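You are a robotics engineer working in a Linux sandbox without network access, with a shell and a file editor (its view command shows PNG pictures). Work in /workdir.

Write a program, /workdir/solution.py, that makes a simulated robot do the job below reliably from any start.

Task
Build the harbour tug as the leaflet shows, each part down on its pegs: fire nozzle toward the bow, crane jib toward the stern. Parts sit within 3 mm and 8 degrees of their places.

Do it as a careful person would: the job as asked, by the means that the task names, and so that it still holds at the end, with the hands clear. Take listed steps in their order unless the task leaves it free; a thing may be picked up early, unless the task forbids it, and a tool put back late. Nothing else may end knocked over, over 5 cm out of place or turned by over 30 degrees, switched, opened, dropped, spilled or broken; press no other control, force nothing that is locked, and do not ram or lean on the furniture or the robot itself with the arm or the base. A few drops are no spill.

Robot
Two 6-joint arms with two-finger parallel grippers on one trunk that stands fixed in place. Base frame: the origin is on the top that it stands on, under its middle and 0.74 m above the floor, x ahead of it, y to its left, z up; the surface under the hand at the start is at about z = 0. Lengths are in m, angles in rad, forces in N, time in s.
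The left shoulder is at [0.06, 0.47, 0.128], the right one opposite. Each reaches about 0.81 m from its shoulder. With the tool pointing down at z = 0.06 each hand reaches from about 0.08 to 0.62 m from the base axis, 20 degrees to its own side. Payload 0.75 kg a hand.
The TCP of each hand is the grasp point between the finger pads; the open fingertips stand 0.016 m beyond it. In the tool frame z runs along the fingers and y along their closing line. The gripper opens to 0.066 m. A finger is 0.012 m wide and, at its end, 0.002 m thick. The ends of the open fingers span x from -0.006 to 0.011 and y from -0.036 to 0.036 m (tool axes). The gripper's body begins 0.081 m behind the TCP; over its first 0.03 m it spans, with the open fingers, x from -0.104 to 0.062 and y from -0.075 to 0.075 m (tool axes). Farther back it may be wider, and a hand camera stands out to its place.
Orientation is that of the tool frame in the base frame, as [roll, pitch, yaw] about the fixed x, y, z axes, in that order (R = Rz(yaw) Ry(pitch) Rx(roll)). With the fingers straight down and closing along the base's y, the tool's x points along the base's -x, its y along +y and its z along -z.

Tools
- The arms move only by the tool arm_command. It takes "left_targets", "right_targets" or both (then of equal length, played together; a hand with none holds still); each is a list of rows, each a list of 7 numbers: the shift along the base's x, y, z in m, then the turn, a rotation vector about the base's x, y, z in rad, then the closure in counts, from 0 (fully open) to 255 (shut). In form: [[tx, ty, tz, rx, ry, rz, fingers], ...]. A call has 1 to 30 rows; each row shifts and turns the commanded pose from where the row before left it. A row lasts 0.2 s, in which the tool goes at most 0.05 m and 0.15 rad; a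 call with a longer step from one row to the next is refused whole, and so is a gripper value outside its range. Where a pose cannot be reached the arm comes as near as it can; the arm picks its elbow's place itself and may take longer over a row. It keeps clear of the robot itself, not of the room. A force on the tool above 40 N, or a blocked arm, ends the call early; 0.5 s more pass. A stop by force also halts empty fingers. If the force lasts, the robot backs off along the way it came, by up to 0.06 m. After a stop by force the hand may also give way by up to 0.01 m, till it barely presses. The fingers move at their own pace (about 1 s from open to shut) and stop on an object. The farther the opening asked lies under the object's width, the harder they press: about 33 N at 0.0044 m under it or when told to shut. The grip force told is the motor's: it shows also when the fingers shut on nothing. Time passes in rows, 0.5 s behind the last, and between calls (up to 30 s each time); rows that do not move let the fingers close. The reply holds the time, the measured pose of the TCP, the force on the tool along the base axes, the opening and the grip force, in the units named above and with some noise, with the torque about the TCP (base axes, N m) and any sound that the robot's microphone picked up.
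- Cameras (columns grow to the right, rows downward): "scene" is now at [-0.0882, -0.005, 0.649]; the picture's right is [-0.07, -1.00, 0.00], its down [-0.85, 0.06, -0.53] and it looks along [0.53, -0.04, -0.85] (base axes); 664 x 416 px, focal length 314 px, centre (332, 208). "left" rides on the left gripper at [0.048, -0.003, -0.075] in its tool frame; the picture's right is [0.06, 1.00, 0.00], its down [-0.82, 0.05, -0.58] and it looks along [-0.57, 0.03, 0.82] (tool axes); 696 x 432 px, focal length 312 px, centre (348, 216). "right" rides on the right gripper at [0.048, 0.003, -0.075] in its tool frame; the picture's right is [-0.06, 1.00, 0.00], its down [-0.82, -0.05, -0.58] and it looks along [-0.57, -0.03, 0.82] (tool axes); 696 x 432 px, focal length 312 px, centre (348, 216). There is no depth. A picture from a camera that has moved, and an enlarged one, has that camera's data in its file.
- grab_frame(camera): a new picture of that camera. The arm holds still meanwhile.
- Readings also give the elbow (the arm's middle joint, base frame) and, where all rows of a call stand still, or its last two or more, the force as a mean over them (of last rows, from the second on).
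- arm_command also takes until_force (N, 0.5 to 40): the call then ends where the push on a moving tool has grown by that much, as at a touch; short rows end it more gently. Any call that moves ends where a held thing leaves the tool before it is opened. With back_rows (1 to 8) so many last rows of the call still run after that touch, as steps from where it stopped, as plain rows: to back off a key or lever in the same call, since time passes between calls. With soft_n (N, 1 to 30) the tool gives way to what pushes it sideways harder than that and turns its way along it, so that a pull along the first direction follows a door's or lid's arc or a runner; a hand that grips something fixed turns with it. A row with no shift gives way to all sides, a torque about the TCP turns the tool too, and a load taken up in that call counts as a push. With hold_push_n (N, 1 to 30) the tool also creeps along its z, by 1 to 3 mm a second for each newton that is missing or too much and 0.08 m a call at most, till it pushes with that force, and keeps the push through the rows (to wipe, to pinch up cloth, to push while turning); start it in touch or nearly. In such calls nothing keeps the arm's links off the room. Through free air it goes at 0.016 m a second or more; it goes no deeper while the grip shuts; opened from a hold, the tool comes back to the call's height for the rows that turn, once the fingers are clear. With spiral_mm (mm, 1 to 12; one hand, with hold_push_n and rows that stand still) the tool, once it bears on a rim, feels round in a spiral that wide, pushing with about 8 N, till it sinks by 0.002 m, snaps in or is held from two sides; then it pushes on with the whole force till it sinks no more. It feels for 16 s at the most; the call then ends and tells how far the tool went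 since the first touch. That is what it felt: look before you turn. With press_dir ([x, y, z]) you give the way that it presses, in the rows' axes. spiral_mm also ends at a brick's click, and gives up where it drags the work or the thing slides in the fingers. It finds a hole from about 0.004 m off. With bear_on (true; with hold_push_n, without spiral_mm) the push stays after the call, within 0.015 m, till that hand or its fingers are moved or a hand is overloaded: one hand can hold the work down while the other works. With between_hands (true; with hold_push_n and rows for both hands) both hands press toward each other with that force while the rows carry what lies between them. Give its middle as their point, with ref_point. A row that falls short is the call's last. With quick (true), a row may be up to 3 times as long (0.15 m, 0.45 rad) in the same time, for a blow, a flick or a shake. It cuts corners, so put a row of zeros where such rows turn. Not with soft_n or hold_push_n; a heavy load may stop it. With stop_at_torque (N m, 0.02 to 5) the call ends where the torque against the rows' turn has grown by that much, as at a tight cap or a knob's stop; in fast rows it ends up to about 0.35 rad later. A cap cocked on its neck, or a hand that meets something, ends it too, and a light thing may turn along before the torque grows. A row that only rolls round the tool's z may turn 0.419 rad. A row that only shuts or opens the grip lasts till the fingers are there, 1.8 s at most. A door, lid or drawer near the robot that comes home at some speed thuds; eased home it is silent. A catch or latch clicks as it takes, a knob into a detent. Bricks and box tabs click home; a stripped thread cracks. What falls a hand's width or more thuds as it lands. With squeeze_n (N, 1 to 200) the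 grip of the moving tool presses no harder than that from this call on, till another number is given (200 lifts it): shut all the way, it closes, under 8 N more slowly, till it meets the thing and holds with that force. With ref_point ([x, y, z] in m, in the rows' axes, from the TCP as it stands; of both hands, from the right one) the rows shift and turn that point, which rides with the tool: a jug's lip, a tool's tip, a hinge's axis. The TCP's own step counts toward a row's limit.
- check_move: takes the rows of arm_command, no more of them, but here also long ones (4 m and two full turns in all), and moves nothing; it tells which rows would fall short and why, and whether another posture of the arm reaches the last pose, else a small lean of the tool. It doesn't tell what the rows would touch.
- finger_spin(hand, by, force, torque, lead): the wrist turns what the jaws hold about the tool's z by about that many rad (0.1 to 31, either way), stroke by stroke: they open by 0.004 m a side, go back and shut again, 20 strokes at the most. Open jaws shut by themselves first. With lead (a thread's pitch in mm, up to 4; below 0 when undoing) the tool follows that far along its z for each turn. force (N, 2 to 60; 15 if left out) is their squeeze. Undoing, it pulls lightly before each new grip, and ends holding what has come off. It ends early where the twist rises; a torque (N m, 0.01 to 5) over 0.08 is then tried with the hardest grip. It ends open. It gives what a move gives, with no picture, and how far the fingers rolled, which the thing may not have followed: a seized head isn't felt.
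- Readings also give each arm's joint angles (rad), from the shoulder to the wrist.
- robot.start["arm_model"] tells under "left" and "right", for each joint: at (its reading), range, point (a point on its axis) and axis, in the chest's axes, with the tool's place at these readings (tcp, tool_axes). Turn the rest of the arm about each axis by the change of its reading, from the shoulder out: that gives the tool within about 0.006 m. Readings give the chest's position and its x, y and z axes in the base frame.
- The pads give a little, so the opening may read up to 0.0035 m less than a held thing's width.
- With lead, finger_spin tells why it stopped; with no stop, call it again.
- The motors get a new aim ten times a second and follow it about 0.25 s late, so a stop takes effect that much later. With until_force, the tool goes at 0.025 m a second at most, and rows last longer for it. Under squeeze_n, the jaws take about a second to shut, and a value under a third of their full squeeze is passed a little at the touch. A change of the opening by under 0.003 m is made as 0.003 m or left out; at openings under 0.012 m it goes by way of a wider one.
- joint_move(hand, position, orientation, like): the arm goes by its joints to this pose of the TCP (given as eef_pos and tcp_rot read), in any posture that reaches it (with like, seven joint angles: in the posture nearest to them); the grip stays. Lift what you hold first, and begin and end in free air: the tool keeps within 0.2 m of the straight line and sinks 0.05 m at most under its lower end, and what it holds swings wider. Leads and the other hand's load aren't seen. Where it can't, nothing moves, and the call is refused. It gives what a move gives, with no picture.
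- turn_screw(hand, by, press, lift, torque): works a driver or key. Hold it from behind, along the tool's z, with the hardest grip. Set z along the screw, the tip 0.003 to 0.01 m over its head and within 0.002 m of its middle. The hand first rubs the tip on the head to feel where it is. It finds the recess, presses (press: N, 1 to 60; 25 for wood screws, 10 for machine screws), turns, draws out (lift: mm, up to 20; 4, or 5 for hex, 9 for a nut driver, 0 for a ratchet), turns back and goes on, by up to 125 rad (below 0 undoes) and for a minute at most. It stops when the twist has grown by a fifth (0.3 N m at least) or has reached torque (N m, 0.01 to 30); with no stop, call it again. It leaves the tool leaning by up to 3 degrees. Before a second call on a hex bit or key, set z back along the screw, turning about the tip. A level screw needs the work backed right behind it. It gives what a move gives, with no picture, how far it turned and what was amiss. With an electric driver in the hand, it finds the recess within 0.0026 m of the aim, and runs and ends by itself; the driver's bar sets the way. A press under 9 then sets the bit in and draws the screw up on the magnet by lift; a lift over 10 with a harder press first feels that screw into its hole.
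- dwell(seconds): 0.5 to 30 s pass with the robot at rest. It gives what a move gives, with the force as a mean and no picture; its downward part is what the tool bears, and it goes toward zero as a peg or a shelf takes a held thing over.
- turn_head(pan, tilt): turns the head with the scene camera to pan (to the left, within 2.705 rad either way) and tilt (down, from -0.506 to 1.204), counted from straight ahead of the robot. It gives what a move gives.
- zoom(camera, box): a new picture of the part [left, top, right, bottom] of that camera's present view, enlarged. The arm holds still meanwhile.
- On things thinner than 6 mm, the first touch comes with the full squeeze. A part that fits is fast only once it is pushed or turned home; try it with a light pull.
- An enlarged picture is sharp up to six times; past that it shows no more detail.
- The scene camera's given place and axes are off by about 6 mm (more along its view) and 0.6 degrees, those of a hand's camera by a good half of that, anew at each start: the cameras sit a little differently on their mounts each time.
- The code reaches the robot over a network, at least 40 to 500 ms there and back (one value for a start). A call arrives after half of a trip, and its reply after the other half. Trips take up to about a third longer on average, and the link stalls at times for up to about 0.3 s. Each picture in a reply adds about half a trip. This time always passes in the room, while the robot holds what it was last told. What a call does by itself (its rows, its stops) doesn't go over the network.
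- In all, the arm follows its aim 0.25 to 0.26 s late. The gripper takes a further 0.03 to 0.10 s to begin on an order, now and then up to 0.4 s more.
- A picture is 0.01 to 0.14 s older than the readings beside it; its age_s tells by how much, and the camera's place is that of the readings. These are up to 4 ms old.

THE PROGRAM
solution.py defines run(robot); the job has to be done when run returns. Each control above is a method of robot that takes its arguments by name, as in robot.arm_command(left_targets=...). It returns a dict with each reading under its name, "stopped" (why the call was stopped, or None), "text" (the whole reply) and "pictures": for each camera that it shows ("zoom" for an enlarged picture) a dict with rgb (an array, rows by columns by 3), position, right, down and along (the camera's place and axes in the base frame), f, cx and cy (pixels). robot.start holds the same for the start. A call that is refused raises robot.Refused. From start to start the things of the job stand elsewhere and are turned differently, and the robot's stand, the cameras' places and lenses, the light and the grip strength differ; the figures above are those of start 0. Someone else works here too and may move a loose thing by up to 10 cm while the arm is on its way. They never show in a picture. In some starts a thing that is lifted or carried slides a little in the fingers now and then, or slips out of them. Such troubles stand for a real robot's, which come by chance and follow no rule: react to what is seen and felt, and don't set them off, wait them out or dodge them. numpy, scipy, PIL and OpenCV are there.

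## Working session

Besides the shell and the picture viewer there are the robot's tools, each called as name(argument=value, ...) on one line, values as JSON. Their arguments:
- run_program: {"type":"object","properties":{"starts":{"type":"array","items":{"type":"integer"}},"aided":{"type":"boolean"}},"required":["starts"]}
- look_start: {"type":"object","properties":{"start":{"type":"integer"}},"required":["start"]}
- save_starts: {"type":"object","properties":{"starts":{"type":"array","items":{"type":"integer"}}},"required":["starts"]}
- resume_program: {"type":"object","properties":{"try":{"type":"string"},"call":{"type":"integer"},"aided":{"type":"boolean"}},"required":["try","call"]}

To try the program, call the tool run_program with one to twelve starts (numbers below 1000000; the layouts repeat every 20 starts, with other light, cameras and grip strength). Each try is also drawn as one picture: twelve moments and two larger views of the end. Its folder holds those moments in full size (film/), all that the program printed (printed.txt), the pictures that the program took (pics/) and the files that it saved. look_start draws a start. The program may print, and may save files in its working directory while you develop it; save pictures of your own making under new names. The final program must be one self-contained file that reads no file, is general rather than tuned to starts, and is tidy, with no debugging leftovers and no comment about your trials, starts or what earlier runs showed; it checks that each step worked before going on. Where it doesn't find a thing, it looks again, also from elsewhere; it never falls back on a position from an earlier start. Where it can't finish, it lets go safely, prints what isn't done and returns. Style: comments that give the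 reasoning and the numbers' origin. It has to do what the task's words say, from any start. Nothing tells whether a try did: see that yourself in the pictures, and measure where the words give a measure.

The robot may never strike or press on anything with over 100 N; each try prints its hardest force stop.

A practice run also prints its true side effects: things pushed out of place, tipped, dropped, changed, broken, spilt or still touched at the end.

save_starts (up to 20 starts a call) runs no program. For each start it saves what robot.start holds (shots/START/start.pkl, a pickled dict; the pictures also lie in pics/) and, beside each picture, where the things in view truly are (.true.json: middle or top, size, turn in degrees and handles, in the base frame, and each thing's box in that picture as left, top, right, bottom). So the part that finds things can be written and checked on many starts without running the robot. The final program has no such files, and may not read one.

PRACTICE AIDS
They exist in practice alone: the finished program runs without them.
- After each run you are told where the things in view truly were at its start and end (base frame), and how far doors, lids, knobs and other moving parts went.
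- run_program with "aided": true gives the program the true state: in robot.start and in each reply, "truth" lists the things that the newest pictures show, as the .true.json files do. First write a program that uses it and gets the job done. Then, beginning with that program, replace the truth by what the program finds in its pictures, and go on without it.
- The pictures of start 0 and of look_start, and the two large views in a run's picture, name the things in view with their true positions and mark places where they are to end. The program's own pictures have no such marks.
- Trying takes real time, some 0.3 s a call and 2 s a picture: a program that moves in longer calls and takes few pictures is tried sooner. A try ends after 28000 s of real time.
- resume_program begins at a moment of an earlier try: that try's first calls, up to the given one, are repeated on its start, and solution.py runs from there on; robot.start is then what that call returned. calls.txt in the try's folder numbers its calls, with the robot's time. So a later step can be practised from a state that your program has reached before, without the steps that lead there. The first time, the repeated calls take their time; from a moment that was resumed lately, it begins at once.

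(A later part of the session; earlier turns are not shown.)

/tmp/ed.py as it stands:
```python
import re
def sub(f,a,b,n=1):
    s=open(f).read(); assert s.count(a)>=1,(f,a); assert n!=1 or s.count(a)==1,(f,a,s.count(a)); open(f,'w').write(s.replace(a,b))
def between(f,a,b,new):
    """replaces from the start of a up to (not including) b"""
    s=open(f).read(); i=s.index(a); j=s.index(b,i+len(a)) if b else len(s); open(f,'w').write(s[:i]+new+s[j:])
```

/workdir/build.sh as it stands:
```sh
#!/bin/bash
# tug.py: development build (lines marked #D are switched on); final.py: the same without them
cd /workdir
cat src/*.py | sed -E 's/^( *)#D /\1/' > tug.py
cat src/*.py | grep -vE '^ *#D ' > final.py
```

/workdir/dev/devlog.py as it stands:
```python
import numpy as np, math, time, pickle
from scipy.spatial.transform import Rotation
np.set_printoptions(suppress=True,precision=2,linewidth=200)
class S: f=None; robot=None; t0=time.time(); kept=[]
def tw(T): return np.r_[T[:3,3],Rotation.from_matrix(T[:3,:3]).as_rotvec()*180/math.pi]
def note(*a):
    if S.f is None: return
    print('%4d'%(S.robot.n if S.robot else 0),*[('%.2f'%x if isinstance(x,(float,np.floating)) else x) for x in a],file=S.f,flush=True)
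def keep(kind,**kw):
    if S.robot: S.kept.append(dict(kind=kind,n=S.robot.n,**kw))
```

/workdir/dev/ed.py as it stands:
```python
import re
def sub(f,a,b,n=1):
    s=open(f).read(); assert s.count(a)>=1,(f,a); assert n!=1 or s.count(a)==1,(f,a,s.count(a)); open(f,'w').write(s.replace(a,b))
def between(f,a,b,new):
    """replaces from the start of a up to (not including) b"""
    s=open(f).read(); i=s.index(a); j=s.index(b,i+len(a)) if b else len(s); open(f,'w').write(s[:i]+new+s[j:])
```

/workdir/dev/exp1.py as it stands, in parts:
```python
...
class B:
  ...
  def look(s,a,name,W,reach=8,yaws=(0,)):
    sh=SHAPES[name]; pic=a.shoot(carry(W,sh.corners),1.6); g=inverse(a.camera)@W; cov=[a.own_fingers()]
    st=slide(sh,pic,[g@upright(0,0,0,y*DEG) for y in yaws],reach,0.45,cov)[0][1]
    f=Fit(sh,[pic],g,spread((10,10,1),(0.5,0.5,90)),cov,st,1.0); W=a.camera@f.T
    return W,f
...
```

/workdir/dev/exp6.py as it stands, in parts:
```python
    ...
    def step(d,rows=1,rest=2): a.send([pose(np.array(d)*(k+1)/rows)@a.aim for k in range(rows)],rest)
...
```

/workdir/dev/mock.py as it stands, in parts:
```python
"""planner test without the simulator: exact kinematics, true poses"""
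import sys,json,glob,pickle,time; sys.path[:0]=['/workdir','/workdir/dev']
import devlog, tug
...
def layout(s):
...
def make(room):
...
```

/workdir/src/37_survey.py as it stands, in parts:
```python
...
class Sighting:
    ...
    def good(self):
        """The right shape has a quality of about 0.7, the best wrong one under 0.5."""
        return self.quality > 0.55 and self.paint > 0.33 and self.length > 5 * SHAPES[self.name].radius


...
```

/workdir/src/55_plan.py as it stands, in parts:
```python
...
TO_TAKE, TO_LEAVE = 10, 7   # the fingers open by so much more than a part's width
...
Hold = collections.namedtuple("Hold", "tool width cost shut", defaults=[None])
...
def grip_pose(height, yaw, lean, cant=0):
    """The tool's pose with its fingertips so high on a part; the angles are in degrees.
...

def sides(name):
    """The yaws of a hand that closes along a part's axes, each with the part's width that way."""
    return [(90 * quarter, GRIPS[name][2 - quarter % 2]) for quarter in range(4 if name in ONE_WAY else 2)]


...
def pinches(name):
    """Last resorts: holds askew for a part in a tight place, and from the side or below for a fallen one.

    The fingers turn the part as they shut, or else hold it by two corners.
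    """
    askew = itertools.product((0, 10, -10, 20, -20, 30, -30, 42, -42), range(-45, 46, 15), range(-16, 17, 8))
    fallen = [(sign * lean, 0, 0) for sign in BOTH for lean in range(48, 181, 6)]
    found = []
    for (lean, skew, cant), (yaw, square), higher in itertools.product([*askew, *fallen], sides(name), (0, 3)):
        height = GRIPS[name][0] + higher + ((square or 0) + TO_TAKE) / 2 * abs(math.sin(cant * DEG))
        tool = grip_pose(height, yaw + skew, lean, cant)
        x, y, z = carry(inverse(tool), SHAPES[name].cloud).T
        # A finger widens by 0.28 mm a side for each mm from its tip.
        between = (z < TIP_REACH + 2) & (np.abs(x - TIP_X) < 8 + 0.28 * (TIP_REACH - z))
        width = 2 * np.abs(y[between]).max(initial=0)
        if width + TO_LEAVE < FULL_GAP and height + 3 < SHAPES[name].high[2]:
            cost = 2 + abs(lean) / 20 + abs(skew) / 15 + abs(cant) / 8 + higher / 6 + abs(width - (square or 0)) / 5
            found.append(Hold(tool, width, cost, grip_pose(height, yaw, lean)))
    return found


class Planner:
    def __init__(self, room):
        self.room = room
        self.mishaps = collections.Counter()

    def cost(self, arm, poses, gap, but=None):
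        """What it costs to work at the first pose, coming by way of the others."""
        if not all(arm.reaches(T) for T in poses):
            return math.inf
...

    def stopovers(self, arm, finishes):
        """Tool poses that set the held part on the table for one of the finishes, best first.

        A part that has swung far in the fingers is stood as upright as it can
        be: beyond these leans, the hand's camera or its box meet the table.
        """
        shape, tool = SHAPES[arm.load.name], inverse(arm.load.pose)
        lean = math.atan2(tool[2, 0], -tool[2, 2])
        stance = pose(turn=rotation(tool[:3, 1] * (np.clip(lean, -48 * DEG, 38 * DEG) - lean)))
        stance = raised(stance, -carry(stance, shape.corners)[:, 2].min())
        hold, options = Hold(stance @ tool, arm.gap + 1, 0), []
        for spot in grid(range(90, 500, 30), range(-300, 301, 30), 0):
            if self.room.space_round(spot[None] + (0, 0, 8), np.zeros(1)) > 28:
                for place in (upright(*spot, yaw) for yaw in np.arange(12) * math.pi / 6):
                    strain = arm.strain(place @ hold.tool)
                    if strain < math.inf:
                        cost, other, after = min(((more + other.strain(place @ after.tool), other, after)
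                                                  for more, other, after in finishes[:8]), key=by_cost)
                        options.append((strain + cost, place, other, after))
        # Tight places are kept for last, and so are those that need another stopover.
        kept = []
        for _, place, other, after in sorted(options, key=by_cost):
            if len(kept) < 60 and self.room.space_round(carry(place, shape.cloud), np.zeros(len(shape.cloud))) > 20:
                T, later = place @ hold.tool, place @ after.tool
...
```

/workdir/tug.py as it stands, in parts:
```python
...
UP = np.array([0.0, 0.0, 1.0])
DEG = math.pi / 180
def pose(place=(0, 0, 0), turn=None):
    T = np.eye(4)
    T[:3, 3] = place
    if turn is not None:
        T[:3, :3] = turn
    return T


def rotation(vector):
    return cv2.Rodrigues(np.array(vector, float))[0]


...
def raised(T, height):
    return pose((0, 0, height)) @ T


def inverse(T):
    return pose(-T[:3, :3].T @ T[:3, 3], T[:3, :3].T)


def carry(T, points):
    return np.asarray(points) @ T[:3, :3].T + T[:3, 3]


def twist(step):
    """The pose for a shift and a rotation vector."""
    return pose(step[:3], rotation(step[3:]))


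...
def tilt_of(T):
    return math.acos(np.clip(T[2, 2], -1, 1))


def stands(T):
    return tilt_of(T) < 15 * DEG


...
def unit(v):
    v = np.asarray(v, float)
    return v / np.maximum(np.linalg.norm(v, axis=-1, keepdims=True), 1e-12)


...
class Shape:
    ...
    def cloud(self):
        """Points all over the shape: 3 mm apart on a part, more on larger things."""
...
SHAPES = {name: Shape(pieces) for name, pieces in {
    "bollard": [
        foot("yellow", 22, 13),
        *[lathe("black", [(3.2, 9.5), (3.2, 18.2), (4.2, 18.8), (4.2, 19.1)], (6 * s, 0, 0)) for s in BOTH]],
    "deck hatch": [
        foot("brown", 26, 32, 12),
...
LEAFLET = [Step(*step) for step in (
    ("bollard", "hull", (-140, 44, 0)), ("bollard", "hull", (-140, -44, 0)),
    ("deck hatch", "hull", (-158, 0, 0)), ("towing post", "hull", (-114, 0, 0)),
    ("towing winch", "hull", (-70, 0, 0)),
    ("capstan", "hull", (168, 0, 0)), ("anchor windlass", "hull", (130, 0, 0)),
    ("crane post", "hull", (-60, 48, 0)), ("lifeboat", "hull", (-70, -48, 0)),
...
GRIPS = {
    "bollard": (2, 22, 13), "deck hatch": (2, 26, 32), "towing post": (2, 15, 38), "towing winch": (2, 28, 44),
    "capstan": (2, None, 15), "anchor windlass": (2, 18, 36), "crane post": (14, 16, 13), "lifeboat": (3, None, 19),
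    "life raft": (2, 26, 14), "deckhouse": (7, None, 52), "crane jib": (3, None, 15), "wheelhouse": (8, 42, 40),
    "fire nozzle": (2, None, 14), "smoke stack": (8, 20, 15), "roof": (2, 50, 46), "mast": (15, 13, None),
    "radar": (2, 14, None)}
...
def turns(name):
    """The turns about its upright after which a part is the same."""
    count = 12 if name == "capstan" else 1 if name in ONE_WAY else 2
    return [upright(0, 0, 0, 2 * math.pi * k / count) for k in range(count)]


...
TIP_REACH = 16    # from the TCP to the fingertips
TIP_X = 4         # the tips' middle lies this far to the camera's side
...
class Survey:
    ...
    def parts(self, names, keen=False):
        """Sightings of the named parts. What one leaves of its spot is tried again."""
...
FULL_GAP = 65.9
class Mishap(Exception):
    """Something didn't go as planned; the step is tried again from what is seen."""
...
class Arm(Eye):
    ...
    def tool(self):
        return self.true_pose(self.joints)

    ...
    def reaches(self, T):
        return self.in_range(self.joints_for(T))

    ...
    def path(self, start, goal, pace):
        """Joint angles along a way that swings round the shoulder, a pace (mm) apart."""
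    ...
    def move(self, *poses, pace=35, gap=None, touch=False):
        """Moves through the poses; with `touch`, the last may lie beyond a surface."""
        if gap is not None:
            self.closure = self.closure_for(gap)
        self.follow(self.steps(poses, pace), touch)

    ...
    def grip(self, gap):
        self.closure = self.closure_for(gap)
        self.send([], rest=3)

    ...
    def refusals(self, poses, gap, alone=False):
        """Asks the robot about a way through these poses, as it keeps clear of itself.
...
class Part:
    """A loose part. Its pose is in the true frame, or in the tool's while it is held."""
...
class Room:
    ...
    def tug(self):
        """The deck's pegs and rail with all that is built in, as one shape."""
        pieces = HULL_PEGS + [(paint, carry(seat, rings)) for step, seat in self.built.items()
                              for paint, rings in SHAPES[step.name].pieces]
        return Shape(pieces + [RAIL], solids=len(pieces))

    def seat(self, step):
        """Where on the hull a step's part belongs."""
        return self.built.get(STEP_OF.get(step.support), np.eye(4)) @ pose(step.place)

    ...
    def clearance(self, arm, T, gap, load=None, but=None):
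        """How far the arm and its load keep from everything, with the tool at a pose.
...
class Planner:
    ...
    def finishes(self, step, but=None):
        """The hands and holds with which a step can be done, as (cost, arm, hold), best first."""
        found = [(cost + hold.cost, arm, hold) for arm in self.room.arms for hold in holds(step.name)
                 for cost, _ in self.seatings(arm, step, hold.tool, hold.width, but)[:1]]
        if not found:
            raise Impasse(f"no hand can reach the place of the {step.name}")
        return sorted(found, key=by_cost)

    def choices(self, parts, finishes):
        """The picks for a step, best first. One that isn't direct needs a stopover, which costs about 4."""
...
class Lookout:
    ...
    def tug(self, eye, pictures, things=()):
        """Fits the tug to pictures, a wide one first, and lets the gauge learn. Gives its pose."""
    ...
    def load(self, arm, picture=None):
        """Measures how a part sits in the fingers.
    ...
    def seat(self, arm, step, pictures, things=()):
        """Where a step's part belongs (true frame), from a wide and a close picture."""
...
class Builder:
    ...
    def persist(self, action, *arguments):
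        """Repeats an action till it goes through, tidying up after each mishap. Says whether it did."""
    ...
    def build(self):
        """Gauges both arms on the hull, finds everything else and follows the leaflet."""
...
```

```bash
cd /workdir; cat > dev/tight.py <<'E'
"""how many picks each awkward part has, with the room seen a little wrongly"""
import sys; sys.path[:0]=['/workdir','/workdir/dev']
from mock import *
rng=np.random.default_rng(0)
for a in sys.argv[1:]:
    s,name=a.split(':'); out=[]
    for trial in range(3):
        room=layout(int(s)); room['loose']=[(n,pose((*rng.normal(0,2.5,2),0))@T) for n,T in room['loose']]; bot,b=make(room)
        k=[st.name for st in LEAFLET].index(name)
        for st in LEAFLET[:k]: b.room.built[st]=b.room.seat(st)
        b.room.loose=[p for p in b.room.loose if p.name in [st.name for st in LEAFLET[k:]]]
        P=[p for p in b.room.loose if p.name==name]; t=time.time()
        C=list(itertools.islice(b.planner.choices(P,b.planner.finishes(LEAFLET[k])),40))
        out.append('%d picks %.1f..%.1f asks %d %.0fs'%(len(C),C[0].cost if C else 0,C[-1].cost if C else 0,bot.asked,time.time()-t))
    print(a,out,flush=True)
E
./py dev/tight.py "16:fire nozzle" "4:lifeboat" "17:crane jib" & ./py dev/tight.py "13:lifeboat" "1:mast" "4:deck hatch" "14:fire nozzle"; wait
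```

```text
13:lifeboat ['40 picks 11.7..15.1 asks 250 10s', '40 picks 2.8..14.1 asks 207 7s', '40 picks 10.2..14.7 asks 220 8s']
1:mast ['40 picks 9.9..12.5 asks 0 6s', '40 picks 9.6..12.0 asks 0 4s', '40 picks 9.5..11.8 asks 0 4s']
4:deck hatch ['40 picks 9.0..12.1 asks 0 4s', '40 picks 9.0..13.6 asks 0 5s', '40 picks 9.7..14.1 asks 0 5s']
16:fire nozzle ['40 picks 9.0..15.7 asks 260 20s', '40 picks 8.4..15.2 asks 228 17s', '40 picks 7.9..15.7 asks 256 18s']
14:fire nozzle ['40 picks 10.2..12.6 asks 253 6s', '40 picks 8.7..11.2 asks 201 4s', '40 picks 9.1..11.6 asks 223 5s']
4:lifeboat ['40 picks 16.2..19.0 asks 428 11s', '40 picks 15.8..18.1 asks 436 10s', '40 picks 15.8..18.5 asks 437 10s']
17:crane jib ['40 picks 11.5..15.1 asks 0 11s', '40 picks 12.1..17.6 asks 0 15s', '40 picks 10.7..15.0 asks 0 11s']
```

```bash
cd /workdir; cat > /tmp/t.py <<'E'
import sys,time; sys.path[:0]=['/workdir','/workdir/dev']
from replay import *
S=pickle.load(open('/tmp/surveys.pkl','rb'))
for s in S[:2]:
    t=time.time(); F=s.parts(list(SHAPES)); print(len(F),'mast' in [f.name for f in F],'%.0f s'%(time.time()-t))
    for n in SHAPES:
        c=copy.copy(s); c.odd=s.odd.copy(); c.covers=list(s.covers); t=time.time(); F=c.parts([n],keen=True)
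        print('  ',n,'%.0f s'%(time.time()-t),[(f.pose[:2,3].round(),round(tilt_of(f.pose)/DEG),round(f.quality,2),round(f.paint,2)) for f in F],flush=True)
E
./py /tmp/t.py
```

```text
18 False 67 s
   bollard 9 s []
   deck hatch 8 s [(array([-69., 349.]), 89, np.float64(0.58), np.float64(0.5))]
   towing post 10 s []
   towing winch 13 s []
   capstan 10 s []
   anchor windlass 21 s [(array([-50.,  35.]), 178, np.float64(0.55), np.float64(0.73))]
   crane post 6 s []
   lifeboat 21 s []
   life raft 25 s []
   deckhouse 145 s [(array([555., 193.]), 91, np.float64(0.56), np.float64(0.53))]
   crane jib 17 s []
   wheelhouse 34 s []
   fire nozzle 10 s []
   smoke stack 12 s []
   roof 10 s [(array([ 412., -621.]), 0, np.float64(0.79), np.float64(0.53))]
   mast 18 s [(array([187.,  46.]), 0, np.float64(0.63), np.float64(0.8))]
   radar 11 s []
19 False 58 s
   bollard 10 s []
   deck hatch 11 s []
   towing post 12 s []
   towing winch 12 s []
   capstan 10 s []
   anchor windlass 19 s []
Still running in the background as job /tmp/bash_jobs.1000/a3a1aaa790f1 (pid 7391).
```

```bash
cd /workdir; kill -- -$(cat /tmp/bash_jobs.1000/a3a1aaa790f1/pid); cat /tmp/bash_jobs.1000/a3a1aaa790f1/stdout | tail -12; cat > dev/fallen.py <<'E'
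"""mock test of picking up fallen parts"""
import sys; sys.path[:0]=['/workdir','/workdir/dev']
from mock import *
def settle(name,T):
    sh=SHAPES[name]; w=sh.cloud.mean(0); C=sh.corners-w; d=T[:3,:3].T@-UP; d0=d.copy(); r=np.random.default_rng(0)
    h=lambda D:(C@D.T).max(0)
    for k in range(400):
        D=unit(d+r.normal(0,0.02,(40,3))); D=np.vstack([d,D]); d=D[h(D).argmin()]
    R=T[:3,:3]@Rotation.align_vectors([d0],[d])[0].as_matrix(); P=pose(T[:3,3],R)
    return raised(P,-carry(P,sh.corners)[:,2].min())
rng=np.random.default_rng(int(sys.argv[1]))
for name in sys.argv[2:] or SHAPES:
    out=[]
    for trial in range(5):
        room=layout(int(rng.integers(20))); bot,b=make(room); k=[st.name for st in LEAFLET].index(name); k+=LEAFLET[min(k+1,19)].name==name and k<19
        for st in LEAFLET[:k]: b.room.built[st]=b.room.seat(st)
        P=[p for p in b.room.loose if p.name==name]
        if not P: continue
        p=P[0]; b.room.loose=[p]+[q for q in b.room.loose if q.name in [st.name for st in LEAFLET[k+1:]]]
        while 1:
            T=settle(name,pose(p.pose[:3,3],Rotation.random(random_state=rng).as_matrix()))
            if not stands(T): break
        p.pose=T; hist=['%d'%round(tilt_of(T)/DEG)]
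        lg=b.let_go
        def let_go(arm,room_):
            b.last=arm.tool@arm.load.pose; lg(arm,room_)
        def search(near):
            T=settle(name,b.last); hist.append('%d~%d'%(round(tilt_of(b.last)/DEG),round(tilt_of(T)/DEG))); b.room.loose.append(Part(name,T))
        b.let_go=let_go; b.look.search=search; b.look.missing=lambda:[] if any(q.name==name for q in b.room.loose) else [name]
        import io
        with contextlib.redirect_stdout(io.StringIO()) as f: ok=b.persist(b.do,LEAFLET[k])
        out.append('>'.join(hist)+(' ok%d'%len(bot.picks) if ok else ' FAIL '+f.getvalue().split('\n')[-2][9:22]))
    print(name,out,flush=True)
E
./py dev/fallen.py 0 bollard "deck hatch" "towing post" "towing winch" capstan "anchor windlass" "crane post" lifeboat > /tmp/m1.txt 2>&1 & ./py dev/fallen.py 1 "life raft" "crane jib" wheelhouse "fire nozzle" "smoke stack" roof mast radar > /tmp/m2.txt 2>&1; wait; cat /tmp/m1.txt /tmp/m2.txt
```

```text
   roof 10 s [(array([ 412., -621.]), 0, np.float64(0.79), np.float64(0.53))]
   mast 18 s [(array([187.,  46.]), 0, np.float64(0.63), np.float64(0.8))]
   radar 11 s []
19 False 58 s
   bollard 10 s []
   deck hatch 11 s []
   towing post 12 s []
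   towing winch 12 s []
   capstan 10 s []
   anchor windlass 19 s []
   crane post 7 s []
   lifeboat 22 s []
bollard ['90 ok1', '103>30~0 ok2', '103>42~90>22~0 ok3', '90>24~0 ok2', '90>46~0 ok2']
deck hatch ['90>16~0 ok2', '90>42~0 ok2', '90 FAIL no hand can t', '90>58~0 ok2', '180>94~90>46~0 ok3']
towing post ['90 ok2', '100>28~0 ok2', '100>46~100>52~100>52~100>52~100>52~100 FAIL the towing po', '100>52~100>40~100>40~100>40~100>40~100 FAIL the towing po', '100 ok1']
towing winch ['102>16~0 ok2', '102>40~0 ok2', '102>40~0 ok2', '102>46~0 ok2', '93>28~0 ok2']
capstan ['90 ok1', '90 ok2', '90 ok1', '90>28~0 ok2', '90>46~90 ok3']
anchor windlass ['180>88~99>34~0 ok3', '99>28~0 ok2', '180>94~95>22~0 ok3', '95>34~0 ok2', '94>48~0 ok2']
crane post ['94>16~0 ok2', '93 ok2', '93>22~0 ok2', '94>22~0 ok2', '93>16~0 ok2']
lifeboat ['85>28~0 ok2', '85 ok2', '180>94~66 ok2', '132>58~85>58~85>58~85>58~85>58~85 FAIL the lifeboat ', '85 ok2']
life raft ['90>34~0 ok2', '90 ok1', '93>16~0 ok2', '94 FAIL no hand can t', '93>28~0 ok2']
crane jib ['90 FAIL no hand can t', '171>94~90>34~0 ok3', '90 FAIL no hand can t', '90 FAIL no hand can t', '90 FAIL no hand can t']
wheelhouse ['153>94~90>28~0 ok3', '180>82~90>52~0 ok3', '90>52~0 ok2', '90>16~0 ok2', '180>90~90 ok3']
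fire nozzle ['90>40~90>40~90>40~90>40~90>40~90 FAIL the fire nozz', '111 FAIL no hand can t', '111>52~90>52~90>52~90>52~90>52~90 FAIL the fire nozz', '115 FAIL no hand can t', '111>54~90>30~0 ok3']
smoke stack ['90 FAIL no hand can t', '90 ok2', '180>76~90>52~90>52~90>52~90>52~90 FAIL the smoke sta', '90 ok2', '90>28~90>34~90>34~90>34~90>34~90 FAIL the smoke sta']
roof ['180>100~180>82~90>28~0 ok4', '161>64~0 ok2', '90>22~0 ok2', '90>22~0 ok2', '90>94~90>16~0 ok3']
mast ['95>34~95>40~95>58~95>58~95>58~95 FAIL the mast come', '95>22~95>34~95>58~95>58~95>58~95 FAIL the mast come', '95 FAIL no hand can t', '95>22~95>34~95>40~95>40~95>40~95 FAIL the mast come', '95>22~95>34~95>40~95>40~95>40~95 FAIL the mast come']
radar ['90>28~0 ok2', '90>28~0 ok2', '128>34~0 ok2', '90>16~0 ok2', '128>100~90>34~0 ok3']
```

```bash
cd /workdir; cat > /tmp/e.py <<'E'
import sys; sys.path[:0]=['/workdir/dev']
from ed import *
f='src/55_plan.py'
sub(f,'''def sides(name):''','''def lean_of(tool):
    return math.atan2(tool[2, 0], -tool[2, 2])


def overlean(lean):
    """How far a lean goes beyond those at which the hand's camera or its box meet the table."""
    return lean - np.clip(lean, -48 * DEG, 38 * DEG)


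def sides(name):''')
between(f,'''    askew = itertools.product''','class Planner','''    low = GRIPS[name][0]
    askew = itertools.product((low, low + 3), (0, 10, -10, 20, -20, 30, -30, 42, -42), range(-45, 46, 15), range(-16, 17, 8))
    fallen = itertools.product({0, 2, low + 3}, [*range(48, 181, 6), *range(-48, -180, -6)], [0], [0])
    found = []
    for (height, lean, skew, cant), (yaw, square) in itertools.product([*askew, *fallen], sides(name)):
        height += ((square or 0) + TO_TAKE) / 2 * abs(math.sin(cant * DEG))
        tool = grip_pose(height, yaw + skew, lean, cant)
        x, y, z = carry(inverse(tool), SHAPES[name].cloud).T
        # A finger widens by 0.28 mm a side for each mm from its tip.
        between = (z < TIP_REACH + 2) & (np.abs(x - TIP_X) < 8 + 0.28 * (TIP_REACH - z))
        width = 2 * np.abs(y[between]).max(initial=0)
        if width + TO_LEAVE < FULL_GAP and height + 3 < SHAPES[name].high[2]:
            cost = (2 + abs(lean) / 20 + abs(overlean(lean_of(tool))) / (6 * DEG) + abs(skew) / 15 + abs(cant) / 8
                    + abs(height - low) / 10 + abs(width - (square or 0)) / 5)
            found.append(Hold(tool, width, cost, grip_pose(height, yaw, lean)))
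    return sorted(found, key=lambda hold: hold.cost)


''')
between(f,'''    def stopovers''','''        for spot in grid''','''    def stopovers(self, arm, finishes):
        """Tool poses that set the held part on the table for one of the finishes, best first.

        It is stood as upright as the hand can lean. If it may then fall back
        on its side, the place is chosen for a better grip on it there.
        """
        name, tool = arm.load.name, inverse(arm.load.pose)
        shape, tilt = SHAPES[name], overlean(lean_of(tool))
        stance, lying = (pose(turn=rotation(-angle * tool[:3, 1])) for angle in (tilt, math.copysign(math.pi / 2, tilt)))
        stance, lying = (raised(T, -carry(T, shape.corners)[:, 2].min()) for T in (stance, lying))
        if not stands(stance):
            laid = [hold._replace(tool=lying @ turn @ hold.tool) for hold in pinches(name) for turn in turns(name)]
            finishes = [(hold.cost, other, hold) for hold in laid for other in self.room.arms
                        if abs(hold.tool[2, 1]) < 0.1 and abs(overlean(lean_of(hold.tool))) < DEG] or finishes
        hold, options = Hold(stance @ tool, arm.gap + 1, 0), []
''')
sub('src/37_survey.py','''        return self.quality > 0.55 and self.paint''','''        return self.quality > (0.55 if stands(self.pose) else 0.61) and self.paint''')
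sub('src/37_survey.py','''"""The right shape has a quality of about 0.7, the best wrong one under 0.5."""''','''"""The right shape has a quality of about 0.7, a wrong one under 0.5, or 0.6 if it may lie anyhow."""''')
E
./py /tmp/e.py; ./build.sh; ./py dev/fallen.py 0 bollard "deck hatch" "towing post"  capstan  "crane post" lifeboat > /tmp/m1.txt 2>&1 & ./py dev/fallen.py 1 "life raft" "fire nozzle" "smoke stack" mast radar > /tmp/m2.txt 2>&1; wait; cat /tmp/m1.txt /tmp/m2.txt
```

```text
bollard ['90 ok1', '103>30~0 ok2', '103>42~90 ok2', '90>24~0 ok2', '90>40~0 ok2']
deck hatch ['90>16~0 ok2', '90>36~0 ok2', '90 FAIL no hand can t', '90>48~0 ok2', '180>94~90 ok3']
towing post ['90 ok2', '100>24~0 ok2', '100 ok2', '100>42~100>16~0 ok3', '100 ok1']
capstan ['90>18~0 ok2', '90>42~90 ok2', '90>36~90 ok2', '90 ok2', '90>64~90 ok3']
crane post ['94>18~0 ok2', '94>18~0 ok2', '93>30~93 ok3', '93 ok2', '94>42~94 ok3']
lifeboat ['132>54~85 ok3', '85>24~0 ok2', '180>100~66 ok2', '85>16~0 ok2', '85 ok2']
life raft ['90 ok2', '90 ok1', '93 ok2', '94 FAIL no hand can t', '93>18~0 ok2']
fire nozzle ['90>18~0 ok2', '111>52~90 ok3', '111>52~90 ok3', '90>18~0 ok3', '90 FAIL no hand can t']
smoke stack ['90 ok2', '90 ok1', '90>52~90 ok2', '90 ok1', '90 ok2']
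mast ['95>24~95 ok3', '95>54~95 ok3', '95>82~95 ok3', '180>90~95 ok3', '95>52~95 ok3']
radar ['128>60~90 ok3', '128>72~90 ok3', '180>82~46 ok3', '90 ok2', '90>18~0 ok2']
```

```bash
cd /workdir; cat > dev/droptest.py <<'E'
"""development only: drops some parts on purpose, to practise picking up fallen ones"""
import sys,os,re; sys.path[:0]=['/workdir','/workdir/dev']
import drive, devlog
def what(robot):
    import tug, numpy as np
    b=tug.Builder(robot); rng=np.random.default_rng(int(abs(robot.start['left_eef_pos'][1])*1e5))
    drops={tug.LEAFLET[k] for k in rng.choice([0,1,2,3,5,6,7,7,8,9,10,14,15,16,16,18,18,19],5)}
    devlog.note('DROPS',[s.name for s in drops],os.getcwd())
    build_in=b.build_in
    def bi(arm,step):
        if step in drops and np.hypot(*arm.tool[:2,3])>200:
            drops.discard(step)
            for lean in rng.permutation([-35,35]):
                T=tug.raised(arm.tool,15)@tug.twist((0,0,0,0,lean*tug.DEG,0))
                if arm.reaches(T) and b.room.clearance(arm,T,arm.gap+15,arm.load)>12 and not arm.refusals([T],arm.gap+15):
                    arm.move(T,pace=10); break
            devlog.note('TEST DROP',step.name,devlog.tw(arm.tool@arm.load.pose))
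            arm.grip(min(65,arm.gap+18)); raise tug.Mishap('test drop of the '+step.name)
        build_in(arm,step)
    b.build_in=bi
    persist=b.persist
    def p(action,*a):
        ok=persist(action,*a)
        if not ok and action==b.do: print('GIVEN UP',a[0].name); drops.clear(); return a[0].name not in ('crane post','deckhouse','wheelhouse','roof','mast') and (b.room.built.__setitem__(a[0],tug.pose((0,0,-60))) or True)
        return ok
    b.persist=p
    b.build()
    print('left',[s.name for s in tug.LEAFLET if s not in b.room.built])
def run(robot): drive.run(robot,what)
E
cat > solution.py <<'E'
import sys; sys.path[:0]=['/workdir','/workdir/dev']
from droptest import run
E
./py -m pyflakes tug.py 2>&1 | head
```

```text
python3.13: No module named pyflakes
```

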